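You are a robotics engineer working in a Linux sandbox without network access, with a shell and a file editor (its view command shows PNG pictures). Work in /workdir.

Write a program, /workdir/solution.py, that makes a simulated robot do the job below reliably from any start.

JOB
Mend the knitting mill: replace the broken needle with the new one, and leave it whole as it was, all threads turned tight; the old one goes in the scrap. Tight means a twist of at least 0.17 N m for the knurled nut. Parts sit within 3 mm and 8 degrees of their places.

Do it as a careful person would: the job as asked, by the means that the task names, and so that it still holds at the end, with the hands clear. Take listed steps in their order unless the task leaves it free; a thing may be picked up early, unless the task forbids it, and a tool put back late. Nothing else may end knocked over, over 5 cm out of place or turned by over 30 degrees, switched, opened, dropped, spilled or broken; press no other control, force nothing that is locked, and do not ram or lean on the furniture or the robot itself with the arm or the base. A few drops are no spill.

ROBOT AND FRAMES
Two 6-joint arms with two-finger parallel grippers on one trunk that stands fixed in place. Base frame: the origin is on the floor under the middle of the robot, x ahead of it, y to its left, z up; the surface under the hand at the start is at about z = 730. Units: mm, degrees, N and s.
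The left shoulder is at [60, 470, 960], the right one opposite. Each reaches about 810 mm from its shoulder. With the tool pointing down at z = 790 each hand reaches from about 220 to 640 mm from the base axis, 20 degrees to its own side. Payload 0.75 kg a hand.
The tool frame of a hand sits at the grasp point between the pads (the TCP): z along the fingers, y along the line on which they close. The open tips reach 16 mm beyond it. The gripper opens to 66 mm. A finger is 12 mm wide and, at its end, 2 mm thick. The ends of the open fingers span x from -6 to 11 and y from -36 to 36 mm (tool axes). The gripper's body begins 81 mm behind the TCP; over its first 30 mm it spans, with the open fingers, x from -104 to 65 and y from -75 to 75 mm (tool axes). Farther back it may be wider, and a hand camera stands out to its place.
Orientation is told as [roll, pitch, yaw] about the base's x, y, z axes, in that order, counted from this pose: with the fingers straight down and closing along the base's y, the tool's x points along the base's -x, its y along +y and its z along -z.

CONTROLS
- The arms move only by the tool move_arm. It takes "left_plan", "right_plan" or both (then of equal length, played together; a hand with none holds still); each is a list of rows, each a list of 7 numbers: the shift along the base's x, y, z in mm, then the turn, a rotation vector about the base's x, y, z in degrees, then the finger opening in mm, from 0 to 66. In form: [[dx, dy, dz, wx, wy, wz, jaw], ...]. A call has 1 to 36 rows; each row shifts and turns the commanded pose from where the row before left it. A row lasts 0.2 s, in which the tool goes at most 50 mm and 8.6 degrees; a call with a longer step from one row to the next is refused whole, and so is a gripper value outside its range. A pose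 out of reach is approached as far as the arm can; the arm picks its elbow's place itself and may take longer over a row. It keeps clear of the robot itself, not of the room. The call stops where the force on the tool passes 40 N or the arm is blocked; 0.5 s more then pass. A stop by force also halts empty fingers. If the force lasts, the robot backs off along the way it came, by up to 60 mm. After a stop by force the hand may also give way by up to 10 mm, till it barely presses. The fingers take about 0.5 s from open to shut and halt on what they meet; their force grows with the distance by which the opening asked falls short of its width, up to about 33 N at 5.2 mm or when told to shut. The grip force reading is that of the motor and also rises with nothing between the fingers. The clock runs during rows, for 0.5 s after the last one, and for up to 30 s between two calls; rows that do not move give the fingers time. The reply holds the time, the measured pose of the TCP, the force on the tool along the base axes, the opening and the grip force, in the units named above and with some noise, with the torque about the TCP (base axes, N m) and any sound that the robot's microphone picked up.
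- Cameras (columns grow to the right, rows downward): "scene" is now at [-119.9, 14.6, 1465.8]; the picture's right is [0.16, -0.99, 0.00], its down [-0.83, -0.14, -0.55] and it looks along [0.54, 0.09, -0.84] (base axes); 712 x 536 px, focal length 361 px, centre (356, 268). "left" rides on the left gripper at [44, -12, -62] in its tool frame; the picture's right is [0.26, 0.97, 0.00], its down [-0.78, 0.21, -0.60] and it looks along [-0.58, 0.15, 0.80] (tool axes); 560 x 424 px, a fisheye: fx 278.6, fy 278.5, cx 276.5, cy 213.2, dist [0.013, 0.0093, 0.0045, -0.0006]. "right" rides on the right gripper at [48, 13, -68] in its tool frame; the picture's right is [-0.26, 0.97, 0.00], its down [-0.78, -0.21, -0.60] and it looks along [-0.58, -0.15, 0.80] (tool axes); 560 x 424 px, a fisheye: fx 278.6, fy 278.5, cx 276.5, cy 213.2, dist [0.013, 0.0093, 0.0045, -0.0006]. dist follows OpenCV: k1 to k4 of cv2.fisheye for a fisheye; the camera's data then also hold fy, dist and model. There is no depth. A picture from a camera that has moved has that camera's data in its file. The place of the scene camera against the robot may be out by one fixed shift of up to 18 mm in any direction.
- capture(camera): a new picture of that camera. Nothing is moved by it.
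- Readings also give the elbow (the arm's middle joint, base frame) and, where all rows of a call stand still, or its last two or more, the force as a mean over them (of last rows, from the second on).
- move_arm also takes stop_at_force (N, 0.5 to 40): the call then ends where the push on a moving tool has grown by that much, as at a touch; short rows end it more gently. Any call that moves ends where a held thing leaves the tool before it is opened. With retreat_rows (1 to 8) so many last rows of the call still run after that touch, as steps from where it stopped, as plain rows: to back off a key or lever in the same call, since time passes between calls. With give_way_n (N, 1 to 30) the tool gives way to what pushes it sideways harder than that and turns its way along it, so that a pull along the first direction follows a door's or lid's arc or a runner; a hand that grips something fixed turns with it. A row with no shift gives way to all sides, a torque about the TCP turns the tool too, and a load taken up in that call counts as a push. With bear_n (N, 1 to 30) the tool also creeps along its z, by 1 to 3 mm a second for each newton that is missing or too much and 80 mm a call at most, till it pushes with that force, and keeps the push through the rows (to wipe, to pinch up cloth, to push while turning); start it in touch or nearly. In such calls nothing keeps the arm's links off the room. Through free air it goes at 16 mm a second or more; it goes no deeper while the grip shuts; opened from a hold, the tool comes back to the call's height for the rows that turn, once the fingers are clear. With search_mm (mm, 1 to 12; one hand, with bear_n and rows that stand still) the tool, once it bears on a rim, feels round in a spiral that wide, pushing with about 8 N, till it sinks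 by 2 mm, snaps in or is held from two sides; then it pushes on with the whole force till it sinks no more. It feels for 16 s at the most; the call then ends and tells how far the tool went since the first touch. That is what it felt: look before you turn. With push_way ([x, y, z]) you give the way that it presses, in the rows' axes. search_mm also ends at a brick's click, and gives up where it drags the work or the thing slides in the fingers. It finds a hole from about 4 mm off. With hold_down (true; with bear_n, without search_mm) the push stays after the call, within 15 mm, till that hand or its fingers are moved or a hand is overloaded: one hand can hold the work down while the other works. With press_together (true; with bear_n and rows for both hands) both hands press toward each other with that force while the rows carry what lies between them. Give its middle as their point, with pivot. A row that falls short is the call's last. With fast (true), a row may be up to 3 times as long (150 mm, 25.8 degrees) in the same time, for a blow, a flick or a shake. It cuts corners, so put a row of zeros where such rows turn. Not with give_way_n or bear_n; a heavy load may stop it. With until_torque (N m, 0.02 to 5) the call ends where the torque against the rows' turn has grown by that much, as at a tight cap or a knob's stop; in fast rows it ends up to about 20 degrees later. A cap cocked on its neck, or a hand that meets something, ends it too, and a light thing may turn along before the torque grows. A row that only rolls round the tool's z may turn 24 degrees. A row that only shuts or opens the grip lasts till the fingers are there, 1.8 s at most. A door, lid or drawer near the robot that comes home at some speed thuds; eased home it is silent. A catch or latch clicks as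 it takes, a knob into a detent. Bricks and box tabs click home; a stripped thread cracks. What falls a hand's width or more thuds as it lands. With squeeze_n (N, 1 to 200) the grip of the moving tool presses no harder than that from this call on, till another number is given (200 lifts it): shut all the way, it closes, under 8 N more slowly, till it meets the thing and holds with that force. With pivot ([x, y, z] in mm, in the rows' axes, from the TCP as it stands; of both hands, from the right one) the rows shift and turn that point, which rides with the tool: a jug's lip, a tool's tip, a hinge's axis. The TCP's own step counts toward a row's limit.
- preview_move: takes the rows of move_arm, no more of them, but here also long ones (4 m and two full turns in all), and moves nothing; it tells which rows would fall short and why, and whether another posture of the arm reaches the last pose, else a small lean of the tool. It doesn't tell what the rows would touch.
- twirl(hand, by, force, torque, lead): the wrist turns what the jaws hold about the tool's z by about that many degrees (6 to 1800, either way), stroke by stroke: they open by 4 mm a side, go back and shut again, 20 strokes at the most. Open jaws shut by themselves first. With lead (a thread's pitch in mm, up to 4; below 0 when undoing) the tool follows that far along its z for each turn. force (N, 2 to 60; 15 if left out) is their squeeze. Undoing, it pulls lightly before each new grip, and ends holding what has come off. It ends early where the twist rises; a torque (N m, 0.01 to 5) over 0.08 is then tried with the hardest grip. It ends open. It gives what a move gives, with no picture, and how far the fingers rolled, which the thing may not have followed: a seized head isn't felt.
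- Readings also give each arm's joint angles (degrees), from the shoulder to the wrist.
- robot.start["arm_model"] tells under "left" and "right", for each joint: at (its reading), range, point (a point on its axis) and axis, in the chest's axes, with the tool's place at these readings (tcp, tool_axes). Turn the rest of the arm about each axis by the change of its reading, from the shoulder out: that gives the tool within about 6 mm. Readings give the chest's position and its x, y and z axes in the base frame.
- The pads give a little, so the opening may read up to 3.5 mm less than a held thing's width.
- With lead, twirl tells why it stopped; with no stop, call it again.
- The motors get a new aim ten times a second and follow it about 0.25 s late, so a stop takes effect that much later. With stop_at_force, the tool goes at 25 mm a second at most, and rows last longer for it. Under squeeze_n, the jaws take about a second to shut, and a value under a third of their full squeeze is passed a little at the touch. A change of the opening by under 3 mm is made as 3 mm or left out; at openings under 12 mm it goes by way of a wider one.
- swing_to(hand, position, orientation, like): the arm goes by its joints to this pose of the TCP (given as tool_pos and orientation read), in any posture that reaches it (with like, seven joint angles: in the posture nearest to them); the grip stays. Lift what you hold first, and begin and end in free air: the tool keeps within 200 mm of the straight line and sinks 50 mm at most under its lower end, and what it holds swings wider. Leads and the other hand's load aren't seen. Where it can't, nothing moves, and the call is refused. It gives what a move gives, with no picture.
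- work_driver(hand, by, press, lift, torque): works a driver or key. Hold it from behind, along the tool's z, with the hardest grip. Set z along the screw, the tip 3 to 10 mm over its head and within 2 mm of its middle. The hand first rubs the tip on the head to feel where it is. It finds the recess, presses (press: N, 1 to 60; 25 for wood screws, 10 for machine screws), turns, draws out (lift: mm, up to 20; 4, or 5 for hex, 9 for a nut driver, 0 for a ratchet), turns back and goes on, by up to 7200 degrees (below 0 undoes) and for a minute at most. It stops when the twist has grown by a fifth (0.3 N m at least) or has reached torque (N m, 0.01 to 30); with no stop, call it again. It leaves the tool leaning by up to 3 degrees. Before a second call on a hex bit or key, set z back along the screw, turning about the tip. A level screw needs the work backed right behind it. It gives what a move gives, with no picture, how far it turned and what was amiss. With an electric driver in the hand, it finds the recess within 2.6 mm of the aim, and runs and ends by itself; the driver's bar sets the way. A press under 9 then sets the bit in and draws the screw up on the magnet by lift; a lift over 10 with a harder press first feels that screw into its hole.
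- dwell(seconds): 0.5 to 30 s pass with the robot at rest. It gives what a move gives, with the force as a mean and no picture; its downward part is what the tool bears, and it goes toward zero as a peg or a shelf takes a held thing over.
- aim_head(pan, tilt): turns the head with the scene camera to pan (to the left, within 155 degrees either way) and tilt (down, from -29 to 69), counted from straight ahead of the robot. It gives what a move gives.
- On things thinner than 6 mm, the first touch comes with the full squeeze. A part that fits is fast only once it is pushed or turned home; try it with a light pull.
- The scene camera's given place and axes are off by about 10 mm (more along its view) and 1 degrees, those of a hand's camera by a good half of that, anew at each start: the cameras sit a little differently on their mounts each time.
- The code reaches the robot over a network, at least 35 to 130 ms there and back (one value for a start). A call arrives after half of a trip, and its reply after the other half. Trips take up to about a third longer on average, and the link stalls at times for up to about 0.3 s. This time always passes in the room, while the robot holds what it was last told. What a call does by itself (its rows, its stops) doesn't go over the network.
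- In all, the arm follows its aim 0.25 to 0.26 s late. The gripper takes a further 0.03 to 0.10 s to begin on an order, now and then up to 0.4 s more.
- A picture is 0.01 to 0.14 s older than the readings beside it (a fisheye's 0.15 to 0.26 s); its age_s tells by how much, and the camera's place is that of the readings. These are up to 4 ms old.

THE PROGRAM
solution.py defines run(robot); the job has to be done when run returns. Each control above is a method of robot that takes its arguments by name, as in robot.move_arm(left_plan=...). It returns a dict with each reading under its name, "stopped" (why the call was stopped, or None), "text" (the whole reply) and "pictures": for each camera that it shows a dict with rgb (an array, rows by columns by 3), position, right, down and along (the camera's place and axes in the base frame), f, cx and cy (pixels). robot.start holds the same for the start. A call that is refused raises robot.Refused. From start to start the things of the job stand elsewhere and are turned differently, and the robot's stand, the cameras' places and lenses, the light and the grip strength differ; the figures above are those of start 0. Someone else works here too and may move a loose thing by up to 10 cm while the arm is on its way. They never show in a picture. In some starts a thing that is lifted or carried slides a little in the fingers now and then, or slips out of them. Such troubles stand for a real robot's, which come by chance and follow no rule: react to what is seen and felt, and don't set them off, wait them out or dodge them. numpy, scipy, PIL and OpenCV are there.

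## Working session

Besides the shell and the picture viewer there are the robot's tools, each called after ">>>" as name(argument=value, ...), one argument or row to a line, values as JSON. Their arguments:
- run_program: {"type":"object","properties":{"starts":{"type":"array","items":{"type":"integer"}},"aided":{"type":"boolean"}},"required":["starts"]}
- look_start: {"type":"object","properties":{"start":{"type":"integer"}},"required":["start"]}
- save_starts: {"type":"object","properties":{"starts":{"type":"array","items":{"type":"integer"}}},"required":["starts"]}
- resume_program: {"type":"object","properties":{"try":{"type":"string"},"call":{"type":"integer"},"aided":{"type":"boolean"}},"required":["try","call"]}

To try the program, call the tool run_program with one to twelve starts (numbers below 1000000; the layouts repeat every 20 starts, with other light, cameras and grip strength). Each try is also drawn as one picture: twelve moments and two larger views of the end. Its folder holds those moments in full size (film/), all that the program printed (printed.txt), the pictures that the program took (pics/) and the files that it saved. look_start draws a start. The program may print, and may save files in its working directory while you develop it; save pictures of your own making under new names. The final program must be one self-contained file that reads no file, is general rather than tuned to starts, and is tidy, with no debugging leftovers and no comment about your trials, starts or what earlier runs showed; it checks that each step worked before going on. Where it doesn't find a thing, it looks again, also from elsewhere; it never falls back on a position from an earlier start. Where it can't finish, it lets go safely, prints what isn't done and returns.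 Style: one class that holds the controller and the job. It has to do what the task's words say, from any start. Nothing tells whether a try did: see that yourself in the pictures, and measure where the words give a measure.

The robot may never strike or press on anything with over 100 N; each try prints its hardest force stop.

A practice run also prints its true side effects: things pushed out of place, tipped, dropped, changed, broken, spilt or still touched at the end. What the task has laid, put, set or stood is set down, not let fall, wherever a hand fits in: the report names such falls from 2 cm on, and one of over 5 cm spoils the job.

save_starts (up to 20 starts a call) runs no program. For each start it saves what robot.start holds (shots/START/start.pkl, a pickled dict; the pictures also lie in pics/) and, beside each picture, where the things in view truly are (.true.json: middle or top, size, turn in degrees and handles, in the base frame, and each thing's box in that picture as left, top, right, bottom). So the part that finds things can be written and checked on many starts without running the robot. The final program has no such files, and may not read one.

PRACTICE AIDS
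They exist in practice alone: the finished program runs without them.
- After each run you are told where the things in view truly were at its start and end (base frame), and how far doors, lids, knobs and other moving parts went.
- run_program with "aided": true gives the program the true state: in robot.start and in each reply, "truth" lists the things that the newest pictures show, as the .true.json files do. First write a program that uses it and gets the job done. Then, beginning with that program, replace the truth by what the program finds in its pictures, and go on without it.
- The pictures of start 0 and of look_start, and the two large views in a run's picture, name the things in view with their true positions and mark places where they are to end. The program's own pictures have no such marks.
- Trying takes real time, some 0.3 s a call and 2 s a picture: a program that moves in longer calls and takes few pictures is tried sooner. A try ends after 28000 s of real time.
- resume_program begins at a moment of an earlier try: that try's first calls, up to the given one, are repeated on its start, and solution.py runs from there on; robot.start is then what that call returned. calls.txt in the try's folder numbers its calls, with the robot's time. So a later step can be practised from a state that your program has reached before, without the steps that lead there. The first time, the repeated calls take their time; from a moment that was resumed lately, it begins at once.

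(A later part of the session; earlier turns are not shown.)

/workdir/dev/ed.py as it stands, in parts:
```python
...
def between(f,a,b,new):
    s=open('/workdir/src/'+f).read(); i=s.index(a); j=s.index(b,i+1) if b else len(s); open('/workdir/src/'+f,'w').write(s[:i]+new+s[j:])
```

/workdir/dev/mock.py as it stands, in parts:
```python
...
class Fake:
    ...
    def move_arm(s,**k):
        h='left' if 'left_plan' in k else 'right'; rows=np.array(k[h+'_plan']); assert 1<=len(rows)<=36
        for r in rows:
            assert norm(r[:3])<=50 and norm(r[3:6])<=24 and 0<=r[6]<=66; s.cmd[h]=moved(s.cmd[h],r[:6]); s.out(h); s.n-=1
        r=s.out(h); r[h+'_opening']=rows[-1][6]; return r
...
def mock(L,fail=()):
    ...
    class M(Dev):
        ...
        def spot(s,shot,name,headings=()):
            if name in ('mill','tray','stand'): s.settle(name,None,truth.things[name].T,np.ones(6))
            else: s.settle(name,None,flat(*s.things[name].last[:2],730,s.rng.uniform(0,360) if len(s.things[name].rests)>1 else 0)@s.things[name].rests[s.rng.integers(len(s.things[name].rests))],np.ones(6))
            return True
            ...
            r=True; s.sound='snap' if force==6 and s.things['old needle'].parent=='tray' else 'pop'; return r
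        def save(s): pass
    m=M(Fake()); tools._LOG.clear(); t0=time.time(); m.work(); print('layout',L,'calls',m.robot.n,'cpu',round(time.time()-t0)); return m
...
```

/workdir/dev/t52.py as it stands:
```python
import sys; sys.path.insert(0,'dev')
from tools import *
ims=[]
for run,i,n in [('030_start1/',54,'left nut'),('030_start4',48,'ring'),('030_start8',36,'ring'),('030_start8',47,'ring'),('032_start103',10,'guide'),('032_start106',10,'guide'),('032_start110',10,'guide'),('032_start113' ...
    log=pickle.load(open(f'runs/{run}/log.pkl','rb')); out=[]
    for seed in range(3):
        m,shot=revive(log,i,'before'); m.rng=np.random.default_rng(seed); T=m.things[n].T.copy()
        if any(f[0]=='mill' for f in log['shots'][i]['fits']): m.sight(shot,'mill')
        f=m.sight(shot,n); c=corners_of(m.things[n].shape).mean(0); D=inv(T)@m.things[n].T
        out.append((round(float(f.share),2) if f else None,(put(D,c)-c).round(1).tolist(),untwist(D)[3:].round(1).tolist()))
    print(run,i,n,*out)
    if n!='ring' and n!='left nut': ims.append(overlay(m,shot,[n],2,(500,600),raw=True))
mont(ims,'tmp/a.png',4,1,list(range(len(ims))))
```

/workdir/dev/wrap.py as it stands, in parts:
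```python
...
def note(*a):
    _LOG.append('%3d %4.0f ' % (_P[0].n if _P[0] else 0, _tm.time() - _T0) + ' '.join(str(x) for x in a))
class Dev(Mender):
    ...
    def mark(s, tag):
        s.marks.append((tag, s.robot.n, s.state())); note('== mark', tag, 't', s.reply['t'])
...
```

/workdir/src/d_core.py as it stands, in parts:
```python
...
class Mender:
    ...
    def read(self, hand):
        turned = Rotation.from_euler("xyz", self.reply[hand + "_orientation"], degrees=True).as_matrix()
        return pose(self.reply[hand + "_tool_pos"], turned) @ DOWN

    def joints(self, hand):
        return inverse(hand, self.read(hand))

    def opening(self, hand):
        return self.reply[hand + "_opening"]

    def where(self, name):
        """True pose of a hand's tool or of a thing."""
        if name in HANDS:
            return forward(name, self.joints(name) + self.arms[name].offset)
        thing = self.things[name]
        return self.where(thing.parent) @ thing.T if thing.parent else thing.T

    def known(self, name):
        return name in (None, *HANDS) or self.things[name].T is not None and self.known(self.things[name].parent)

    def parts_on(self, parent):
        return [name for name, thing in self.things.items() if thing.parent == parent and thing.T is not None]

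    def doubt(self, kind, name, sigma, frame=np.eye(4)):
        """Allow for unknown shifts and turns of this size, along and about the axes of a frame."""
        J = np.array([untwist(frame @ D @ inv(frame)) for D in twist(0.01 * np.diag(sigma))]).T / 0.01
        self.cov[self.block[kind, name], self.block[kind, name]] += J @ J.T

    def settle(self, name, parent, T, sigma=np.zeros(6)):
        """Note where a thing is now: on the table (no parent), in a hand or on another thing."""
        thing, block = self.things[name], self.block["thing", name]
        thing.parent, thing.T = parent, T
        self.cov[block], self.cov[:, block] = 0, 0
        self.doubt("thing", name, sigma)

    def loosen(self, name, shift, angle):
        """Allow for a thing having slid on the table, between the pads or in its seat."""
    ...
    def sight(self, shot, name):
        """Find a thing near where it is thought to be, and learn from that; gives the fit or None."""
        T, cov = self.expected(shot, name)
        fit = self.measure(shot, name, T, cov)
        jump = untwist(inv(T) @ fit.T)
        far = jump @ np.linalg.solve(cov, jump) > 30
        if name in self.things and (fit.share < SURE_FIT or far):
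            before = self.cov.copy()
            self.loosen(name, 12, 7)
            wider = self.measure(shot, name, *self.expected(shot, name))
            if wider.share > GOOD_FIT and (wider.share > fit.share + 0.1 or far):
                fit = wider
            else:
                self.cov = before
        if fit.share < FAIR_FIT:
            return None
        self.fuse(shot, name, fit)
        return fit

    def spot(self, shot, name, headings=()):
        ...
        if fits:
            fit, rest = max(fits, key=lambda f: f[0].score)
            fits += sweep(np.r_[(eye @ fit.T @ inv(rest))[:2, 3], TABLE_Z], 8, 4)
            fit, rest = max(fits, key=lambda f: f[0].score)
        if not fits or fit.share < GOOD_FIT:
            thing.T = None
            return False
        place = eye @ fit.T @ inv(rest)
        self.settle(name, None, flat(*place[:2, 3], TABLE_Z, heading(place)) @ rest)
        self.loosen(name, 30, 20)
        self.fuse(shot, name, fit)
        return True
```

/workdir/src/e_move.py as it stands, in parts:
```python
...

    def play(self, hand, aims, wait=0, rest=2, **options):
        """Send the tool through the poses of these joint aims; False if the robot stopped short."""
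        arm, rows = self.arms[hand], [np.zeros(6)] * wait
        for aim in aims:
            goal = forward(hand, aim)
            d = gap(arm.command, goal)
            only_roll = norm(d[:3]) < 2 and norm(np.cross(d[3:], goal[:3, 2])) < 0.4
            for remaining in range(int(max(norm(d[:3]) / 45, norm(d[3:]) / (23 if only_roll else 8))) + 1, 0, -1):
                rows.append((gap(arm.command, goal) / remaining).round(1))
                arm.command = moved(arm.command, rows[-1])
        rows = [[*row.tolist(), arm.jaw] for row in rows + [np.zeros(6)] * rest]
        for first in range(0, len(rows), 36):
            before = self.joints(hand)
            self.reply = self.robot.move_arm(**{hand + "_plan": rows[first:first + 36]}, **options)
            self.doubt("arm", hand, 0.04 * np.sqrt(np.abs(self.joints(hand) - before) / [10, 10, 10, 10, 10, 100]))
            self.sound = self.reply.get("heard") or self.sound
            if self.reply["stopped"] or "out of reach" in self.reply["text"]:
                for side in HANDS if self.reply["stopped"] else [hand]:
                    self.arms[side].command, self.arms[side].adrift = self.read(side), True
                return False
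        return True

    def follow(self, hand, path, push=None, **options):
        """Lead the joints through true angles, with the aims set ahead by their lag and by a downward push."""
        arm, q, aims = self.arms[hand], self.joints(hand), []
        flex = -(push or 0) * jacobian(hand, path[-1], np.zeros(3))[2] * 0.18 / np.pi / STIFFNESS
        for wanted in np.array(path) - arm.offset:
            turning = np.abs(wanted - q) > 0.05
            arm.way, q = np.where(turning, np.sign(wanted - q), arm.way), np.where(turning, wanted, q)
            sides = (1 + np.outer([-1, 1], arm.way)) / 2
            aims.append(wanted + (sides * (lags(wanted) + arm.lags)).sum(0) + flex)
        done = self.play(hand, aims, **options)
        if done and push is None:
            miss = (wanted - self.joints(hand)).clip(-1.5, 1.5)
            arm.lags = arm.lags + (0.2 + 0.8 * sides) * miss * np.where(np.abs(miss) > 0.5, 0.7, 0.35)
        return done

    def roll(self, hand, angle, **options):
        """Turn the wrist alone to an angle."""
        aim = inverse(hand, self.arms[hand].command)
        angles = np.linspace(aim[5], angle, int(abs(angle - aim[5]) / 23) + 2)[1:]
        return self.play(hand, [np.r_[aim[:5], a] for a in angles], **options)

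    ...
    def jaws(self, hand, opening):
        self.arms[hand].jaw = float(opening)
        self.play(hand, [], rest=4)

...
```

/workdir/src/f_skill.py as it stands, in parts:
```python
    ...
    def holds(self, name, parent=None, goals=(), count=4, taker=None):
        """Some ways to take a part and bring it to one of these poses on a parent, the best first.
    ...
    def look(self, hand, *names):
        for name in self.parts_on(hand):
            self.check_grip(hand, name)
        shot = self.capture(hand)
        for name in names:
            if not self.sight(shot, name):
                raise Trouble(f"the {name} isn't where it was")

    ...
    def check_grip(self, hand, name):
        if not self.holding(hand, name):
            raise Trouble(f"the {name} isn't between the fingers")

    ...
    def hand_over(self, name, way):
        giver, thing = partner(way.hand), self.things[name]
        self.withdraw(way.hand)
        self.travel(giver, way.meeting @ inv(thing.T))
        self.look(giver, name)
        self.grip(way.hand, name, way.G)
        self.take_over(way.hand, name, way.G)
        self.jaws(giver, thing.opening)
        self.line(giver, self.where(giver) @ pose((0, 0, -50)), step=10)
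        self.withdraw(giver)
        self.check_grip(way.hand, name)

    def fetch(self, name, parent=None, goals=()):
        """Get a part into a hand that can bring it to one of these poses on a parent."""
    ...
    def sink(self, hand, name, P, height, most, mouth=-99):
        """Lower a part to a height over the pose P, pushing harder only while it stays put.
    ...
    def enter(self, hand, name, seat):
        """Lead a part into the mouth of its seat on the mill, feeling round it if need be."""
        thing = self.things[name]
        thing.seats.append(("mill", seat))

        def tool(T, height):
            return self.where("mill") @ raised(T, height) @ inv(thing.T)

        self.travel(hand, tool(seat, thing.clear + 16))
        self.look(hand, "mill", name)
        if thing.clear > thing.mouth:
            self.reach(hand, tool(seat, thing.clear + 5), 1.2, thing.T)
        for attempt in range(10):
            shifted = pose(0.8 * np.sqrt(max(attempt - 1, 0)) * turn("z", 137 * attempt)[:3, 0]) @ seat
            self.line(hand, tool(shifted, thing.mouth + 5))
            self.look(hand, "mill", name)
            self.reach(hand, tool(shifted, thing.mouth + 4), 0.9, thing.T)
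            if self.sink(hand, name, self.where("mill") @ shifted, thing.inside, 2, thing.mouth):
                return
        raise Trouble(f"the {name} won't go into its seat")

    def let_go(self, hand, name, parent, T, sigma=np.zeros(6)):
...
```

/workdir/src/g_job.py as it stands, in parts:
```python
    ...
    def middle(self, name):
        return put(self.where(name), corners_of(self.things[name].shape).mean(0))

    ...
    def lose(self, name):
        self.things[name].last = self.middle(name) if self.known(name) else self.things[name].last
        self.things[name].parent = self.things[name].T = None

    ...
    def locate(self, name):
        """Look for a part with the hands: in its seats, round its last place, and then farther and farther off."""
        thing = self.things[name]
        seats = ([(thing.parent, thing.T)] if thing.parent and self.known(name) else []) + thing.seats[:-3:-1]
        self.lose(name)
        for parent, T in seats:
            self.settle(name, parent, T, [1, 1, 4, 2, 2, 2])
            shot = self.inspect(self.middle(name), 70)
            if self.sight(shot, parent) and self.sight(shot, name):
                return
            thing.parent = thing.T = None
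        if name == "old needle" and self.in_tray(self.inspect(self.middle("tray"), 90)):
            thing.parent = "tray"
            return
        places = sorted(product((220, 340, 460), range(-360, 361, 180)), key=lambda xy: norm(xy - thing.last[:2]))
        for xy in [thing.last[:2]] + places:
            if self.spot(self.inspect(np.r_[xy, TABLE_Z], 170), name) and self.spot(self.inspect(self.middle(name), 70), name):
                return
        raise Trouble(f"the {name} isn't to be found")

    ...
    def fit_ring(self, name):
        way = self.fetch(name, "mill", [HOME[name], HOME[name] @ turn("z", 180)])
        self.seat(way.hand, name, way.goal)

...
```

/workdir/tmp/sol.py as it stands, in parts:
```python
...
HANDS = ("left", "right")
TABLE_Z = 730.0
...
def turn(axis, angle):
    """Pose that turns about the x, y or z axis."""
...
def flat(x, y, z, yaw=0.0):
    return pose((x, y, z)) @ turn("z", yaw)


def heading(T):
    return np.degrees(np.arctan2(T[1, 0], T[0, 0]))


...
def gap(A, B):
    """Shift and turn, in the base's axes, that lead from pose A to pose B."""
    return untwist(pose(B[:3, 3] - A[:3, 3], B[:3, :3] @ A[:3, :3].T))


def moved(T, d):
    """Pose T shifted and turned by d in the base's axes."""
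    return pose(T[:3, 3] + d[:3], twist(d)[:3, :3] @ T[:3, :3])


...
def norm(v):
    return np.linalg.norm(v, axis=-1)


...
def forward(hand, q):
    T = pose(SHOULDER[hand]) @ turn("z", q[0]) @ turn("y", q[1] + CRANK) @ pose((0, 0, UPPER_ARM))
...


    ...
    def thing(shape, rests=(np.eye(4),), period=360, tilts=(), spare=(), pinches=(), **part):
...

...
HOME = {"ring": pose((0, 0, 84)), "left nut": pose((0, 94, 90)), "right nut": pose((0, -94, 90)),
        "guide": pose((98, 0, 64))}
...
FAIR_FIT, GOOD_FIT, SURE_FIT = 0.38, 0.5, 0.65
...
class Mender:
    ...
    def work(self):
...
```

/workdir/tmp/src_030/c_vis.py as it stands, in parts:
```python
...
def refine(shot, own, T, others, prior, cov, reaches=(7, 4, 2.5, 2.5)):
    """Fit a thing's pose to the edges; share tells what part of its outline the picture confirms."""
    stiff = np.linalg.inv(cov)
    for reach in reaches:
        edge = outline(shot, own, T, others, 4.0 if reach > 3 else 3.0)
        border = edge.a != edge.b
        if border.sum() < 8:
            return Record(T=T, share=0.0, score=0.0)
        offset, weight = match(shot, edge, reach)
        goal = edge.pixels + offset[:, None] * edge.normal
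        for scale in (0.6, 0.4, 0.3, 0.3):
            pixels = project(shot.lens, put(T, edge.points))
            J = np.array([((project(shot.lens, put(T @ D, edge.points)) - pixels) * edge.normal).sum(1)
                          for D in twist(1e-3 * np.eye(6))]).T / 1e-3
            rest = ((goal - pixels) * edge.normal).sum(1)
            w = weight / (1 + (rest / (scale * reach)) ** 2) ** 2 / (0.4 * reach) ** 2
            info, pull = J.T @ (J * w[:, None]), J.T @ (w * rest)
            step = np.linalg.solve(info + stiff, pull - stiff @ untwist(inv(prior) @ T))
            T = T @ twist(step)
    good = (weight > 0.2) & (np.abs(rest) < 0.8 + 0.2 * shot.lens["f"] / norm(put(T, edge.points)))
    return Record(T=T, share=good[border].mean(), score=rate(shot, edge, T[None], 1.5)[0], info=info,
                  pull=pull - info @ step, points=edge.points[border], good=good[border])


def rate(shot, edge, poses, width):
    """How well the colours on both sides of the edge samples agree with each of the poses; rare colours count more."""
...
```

View /workdir/tmp/a.png

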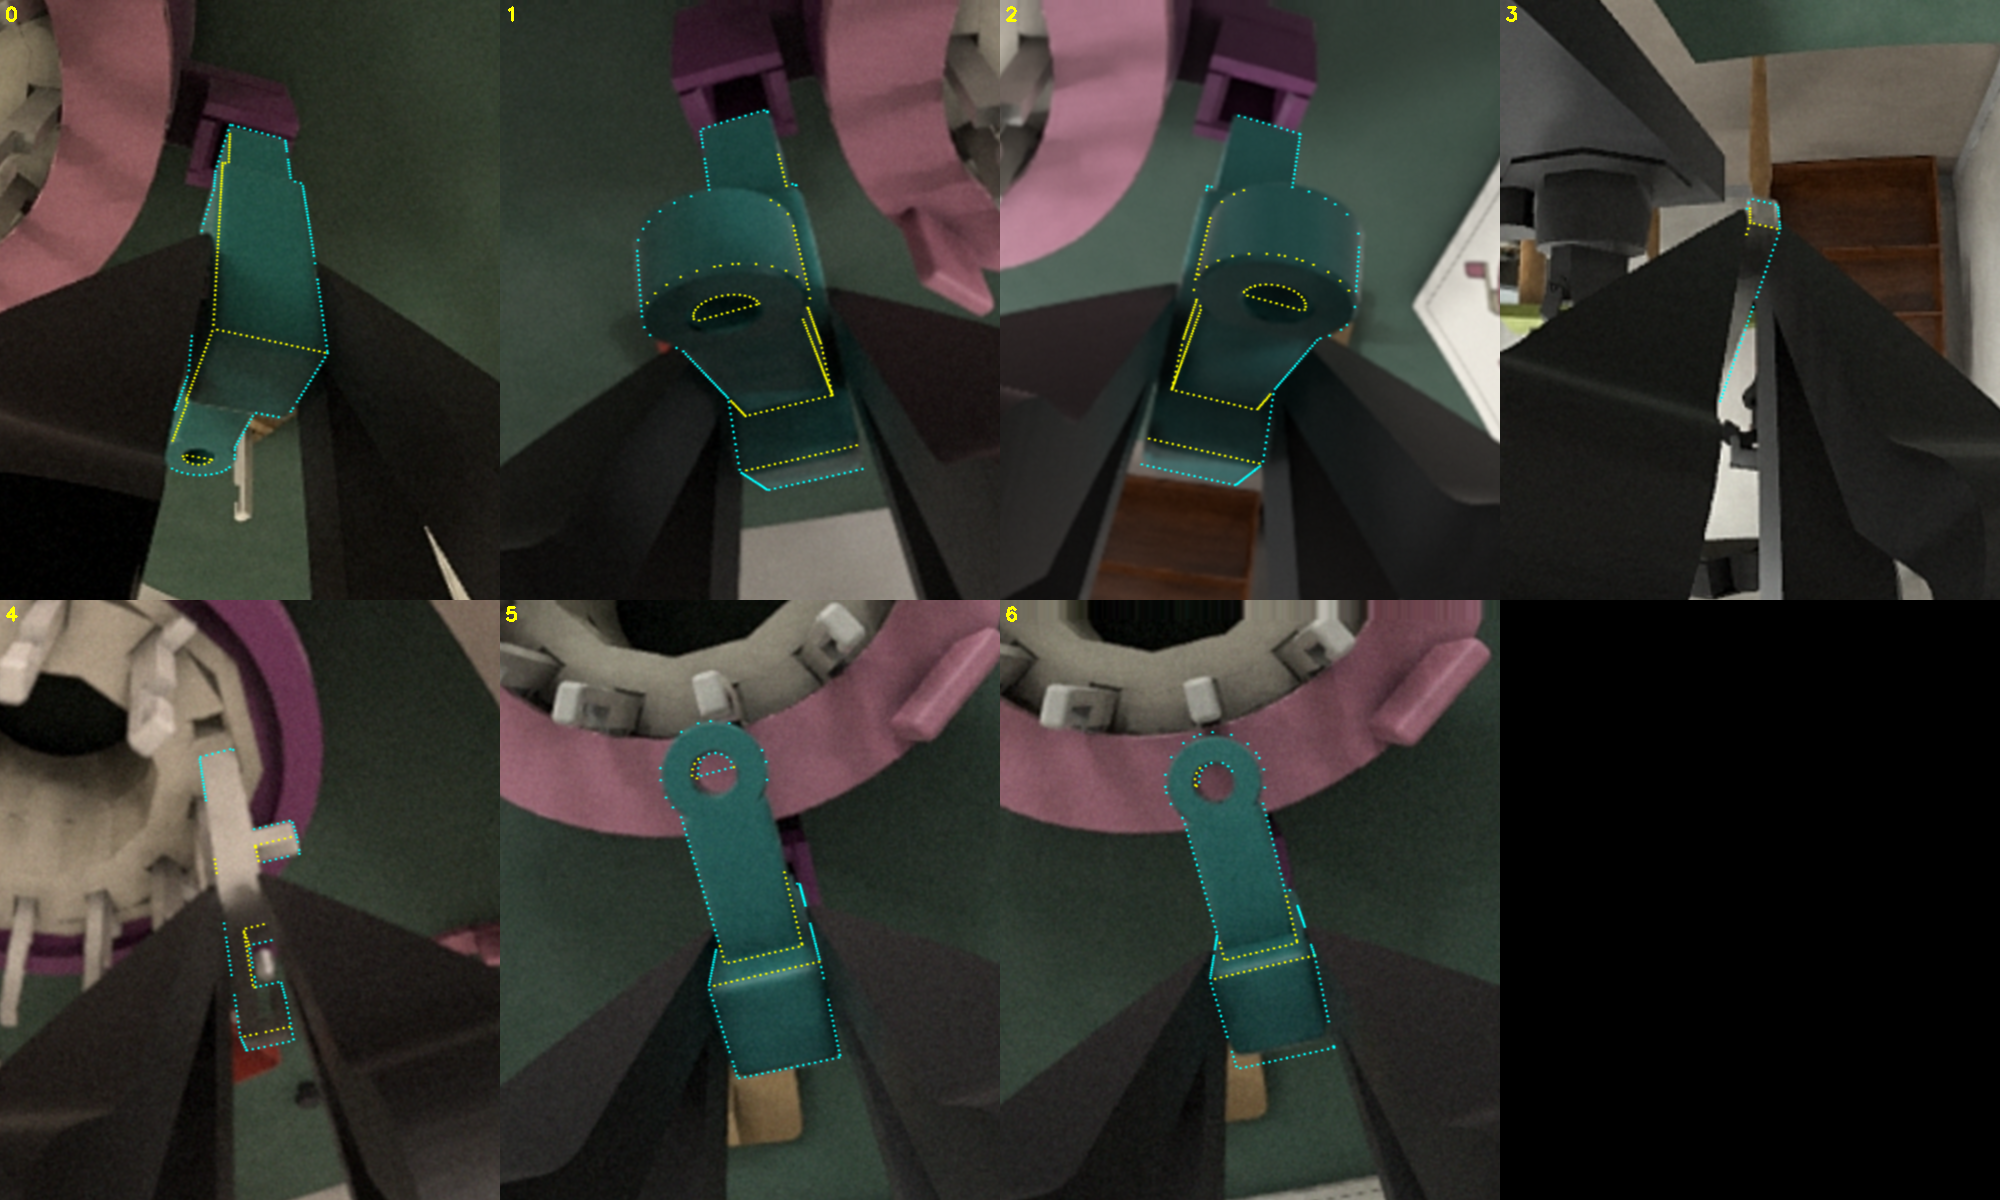

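```bash
cd /workdir; python - <<'E'
import sys; sys.path.insert(0,'dev'); from ed import *
sub('c_vis.py',"return Record(T=T, share=0.0, score=0.0)","return Record(T=T, share=0.0, count=0, score=0.0)",
"""    return Record(T=T, share=good[border].mean(), score=rate(shot, edge, T[None], 1.5)[0], info=info,
                  pull=pull - info @ step, points=edge.points[border], good=good[border])
""","""    return Record(T=T, share=good[border].mean(), count=good[border].sum(), score=rate(shot, edge, T[None], 1.5)[0],
                  info=info, pull=pull - info @ step)
""")
sub('d_core.py',"if wider.share > GOOD_FIT and (wider.share > fit.share + 0.1 or far):",
"if wider.share > GOOD_FIT and (wider.share > fit.share + 0.1 and wider.count > fit.count or far):",
"""        self.settle(name, None, flat(*place[:2, 3], TABLE_Z, heading(place)) @ rest)
""","""        yaw = heading(place)
        if name == "ring":
            yaw += 180 * round((heading(thing.last) - yaw) / 180)
        self.settle(name, None, flat(*place[:2, 3], TABLE_Z, yaw) @ rest)
""")
between('e_move.py',"    def play(","    def follow(",'''    def play(self, hand, aims, rest=2, turn_step=8):
        """Send the tool through the poses of these joint aims; False if the robot stopped short."""
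        arm, rows = self.arms[hand], []
        command = arm.command
        for goal in [forward(hand, aim) for aim in aims]:
            d = gap(command, goal)
            for remaining in range(int(max(norm(d[:3]) / 45, norm(d[3:]) / turn_step)) + 1, 0, -1):
                rows.append((gap(command, goal) / remaining).round(1))
                command = moved(command, rows[-1])
        rows += [np.zeros(6)] * rest
        for plan in [rows[first:first + 36] for first in range(0, len(rows), 36)]:
            before = self.joints(hand)
            self.reply = self.robot.move_arm(**{hand + "_plan": [[*row.tolist(), arm.jaw] for row in plan]})
            self.sound = self.reply.get("heard") or self.sound
            self.doubt("arm", hand, 0.04 * np.sqrt(np.abs(self.joints(hand) - before) / [10, 10, 10, 10, 10, 100]))
            for row in plan:
                arm.command = moved(arm.command, row)
            if self.reply["stopped"] or "out of reach" in self.reply["text"]:
                for side in HANDS if self.reply["stopped"] else [hand]:
                    self.arms[side].command, self.arms[side].adrift = self.read(side), True
                return False
        return True

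''')
sub('e_move.py',"def roll(self, hand, angle, **options):","def roll(self, hand, angle):",
"for a in angles], **options)","for a in angles], turn_step=23.5)")
sub('f_skill.py',"""            if self.sink(hand, name, self.where("mill") @ shifted, thing.inside, 2, thing.mouth):
                return
""","""            if self.sink(hand, name, self.where("mill") @ shifted, thing.inside, 2, thing.mouth):
                return
            self.loosen(name, 3, 3)
""")
sub('g_job.py',"""        self.things[name].last = self.middle(name) if self.known(name) else self.things[name].last
""","""        self.things[name].last = self.where(name) if self.known(name) else self.things[name].last
""","key=lambda xy: norm(xy - thing.last[:2]))","key=lambda xy: norm(xy - thing.last[:2, 3]))","for xy in [thing.last[:2]] + places:","for xy in [thing.last[:2, 3]] + places:",
"""        way = self.fetch(name, "mill", [HOME[name], HOME[name] @ turn("z", 180)])
""","""        \"\"\"Put the ring back, if possible the same way round, though both its halves look alike.\"\"\"
        seats = [HOME[name], HOME[name] @ turn("z", 180)]
        way = self.fetch(name, "mill", seats[:1] if self.holds(name, "mill", seats[:1]) else seats)
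""")
s=open('dev/mock.py').read().replace("last[:2]","last[:2,3]"); open('dev/mock.py','w').write(s)
E
grep -n "wait=\|\*\*options\|\.points\|\.good" src/*.py | cut -c1-150; python dev/t52.py | sed -n '9p;12,13p'; sed -i "s/        def save(s): pass/        def save(s): pass\n        def fetch(s,name,*a):\n            w=super().fetch(name,*a)\n            if name=='ring': print('ring goal',round(heading(w.goal)),round(w.merit))\n            return w/" dev/mock.py; (python dev/mock.py 0 1 2 3 4 5 6 7 8 9) > tmp/m1.txt 2>&1 & (python dev/mock.py 10 11 12 13 14 15 16 17 18 19) > tmp/m2.txt 2>&1; wait; cat tmp/m1.txt tmp/m2.txt | grep -v "^$" | cut -c1-160 | uniq | tr '\n' ';' | cut -c1-2500
```

```text
src/c_vis.py:121:            pixels = project(shot.lens, put(T, edge.points))
src/c_vis.py:122:            J = np.array([((project(shot.lens, put(T @ D, edge.points)) - pixels) * edge.normal).sum(1)
src/c_vis.py:129:    good = (weight > 0.2) & (np.abs(rest) < 0.8 + 0.2 * shot.lens["f"] / norm(put(T, edge.points)))
src/c_vis.py:142:    pixels = project(shot.lens, edge.points[i] @ poses[:, :3, :3].transpose(0, 2, 1) + poses[:, None, :3, 3])
src/e_move.py:36:    def follow(self, hand, path, push=None, **options):
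src/e_move.py:45:        done = self.play(hand, aims, **options)
src/e_move.py:57:    def line(self, hand, T, step=20.0, **options):
src/e_move.py:64:        return self.follow(hand, path, **options)
032_start113 45 new needle (0.76, [-12.7, 2.4, 15.5], [0.7, 1.6, 0.1]) (0.45, [0.3, -0.3, -0.3], [0.2, 0.2, -0.1]) (0.45, [0.3, -0.3, -0.3], [0.2, 0.2, -0.1])
032_start117 74 guide (0.6, [-0.9, -0.1, -7.0], [-0.9, -0.1, -0.1]) (0.58, [-0.9, -0.1, -7.0], [-0.9, -0.2, 0.0]) (0.6, [-0.9, -0.1, -6.9], [-0.9, -0.1, -0.0])
032_start117 86 guide (0.65, [-1.1, 0.4, -8.1], [-0.5, 0.0, 0.1]) (0.69, [0.3, 0.6, -8.9], [1.5, -6.3, 1.1]) (0.71, [0.4, 0.6, -9.0], [1.5, -6.7, 1.1])
ring goal 0 59;The mill is mended.;layout 0 calls 402 cpu 10;ring goal 0 57;The mill is mended.;layout 1 calls 370 cpu 9;ring goal 0 58;The mill is mended.;layout 2 calls 371 cpu 9;ring goal 0 58;The mill is mended.;layout 3 calls 405 cpu 10;ring goal 0 57;The mill is mended.;layout 4 calls 368 cpu 8;ring goal 0 58;The mill is mended.;layout 5 calls 400 cpu 9;ring goal 0 57;The mill is mended.;layout 6 calls 369 cpu 8;ring goal 0 57;The mill is mended.;layout 7 calls 368 cpu 7;ring goal 0 59;The mill is mended.;layout 8 calls 371 cpu 9;ring goal 0 57;The mill is mended.;layout 9 calls 371 cpu 8;ring goal 0 58;The mill is mended.;layout 10 calls 370 cpu 9;ring goal 0 56;The mill is mended.;layout 11 calls 370 cpu 10;ring goal 0 59;The mill is mended.;layout 12 calls 369 cpu 9;ring goal 0 56;The mill is mended.;layout 13 calls 401 cpu 9;ring goal 0 59;The mill is mended.;layout 14 calls 369 cpu 9;ring goal 0 59;The mill is mended.;layout 15 calls 370 cpu 8;ring goal 0 53;The mill is mended.;layout 16 calls 370 cpu 9;ring goal 0 57;The mill is mended.;layout 17 calls 410 cpu 9;ring goal 0 58;The mill is mended.;layout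 18 calls 402 cpu 10;ring goal 0 56;The mill is mended.;layout 19 calls 400 cpu 12;
```

```bash
cd /workdir; grep -c "turn_step" src/e_move.py; python - <<'E'
import sys; sys.path.insert(0,'dev'); from ed import *
sub('f_skill.py',"""        self.look(giver, name)
""","""        self.check_grip(giver, name)
""")
sub('e_move.py',"def follow(self, hand, path, push=None, **options):","def follow(self, hand, path, push=None, rest=2):",
"done = self.play(hand, aims, **options)","done = self.play(hand, aims, rest)",
"def line(self, hand, T, step=20.0, **options):","def line(self, hand, T, step=20.0, push=None, rest=2):",
"return self.follow(hand, path, **options)","return self.follow(hand, path, push=push, rest=rest)")
E
cat > dev/s_drop.py <<'E'
def script(m):
    rng = np.random.default_rng(int(abs(sum(m.reply['left_tool_pos']) + sum(m.reply['right_orientation'])) * 10) + _SEED)
    keys = ['turn_guide_aside guide', 'undo_nut left nut', 'undo_nut right nut', 'take_ring_off ring', 'scrap_needle old needle', 'fit_needle new needle', 'fit_ring ring', 'do_up_nut left nut', 'do_up_nut right nut', 'fit_guide guide']
    plan = {keys[i]: rng.choice(['lift', 'mid', 'mid', 'end']) for i in rng.choice(10, _N, replace=False, p=_W / _W.sum())}
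    note('PLAN', plan); now = Record(key=None, armed=None)
    attempt, lift, follow = m.attempt, m.lift, m.follow
    def drop(hand):
        name = m.parts_on(hand)[0]; note('DROP', now.key, now.armed, m.where(name)[:3, 3].round(0)); print('DROP', now.key, now.armed, m.where(name)[:3, 3].round(0)); now.armed = None
        m.jaws(hand, m.opening(hand) + 8); m.jaws(hand, 0); m.mark('drop')
    def attempt2(step, name):
        now.key, now.armed = step.__name__ + ' ' + name, None; return attempt(step, name)
    def lift2(hand, name, *a):
        r = lift(hand, name, *a)
        if r and now.key in plan:
            now.armed = plan.pop(now.key)
            if now.armed == 'lift': drop(hand)
        return r
    def follow2(hand, path, *a, **k):
        import sys
        if now.armed and m.parts_on(hand) and sys._getframe(1).f_code.co_name == 'travel':
            n = max(1, int(len(path) * rng.uniform(0.25, 0.7))) if now.armed == 'mid' else len(path)
            follow(hand, path[:n], *a, **k); drop(hand); return False
        return follow(hand, path, *a, **k)
    m.attempt, m.lift, m.follow = attempt2, lift2, follow2
    m.work()
_SEED, _N, _W = 0, 3, np.ones(10)
E
python dev/mock.py 13 | tail -2; python dev/build.py dev/s_drop.py
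```

```text
3
layout 13 calls 401 cpu 12
```

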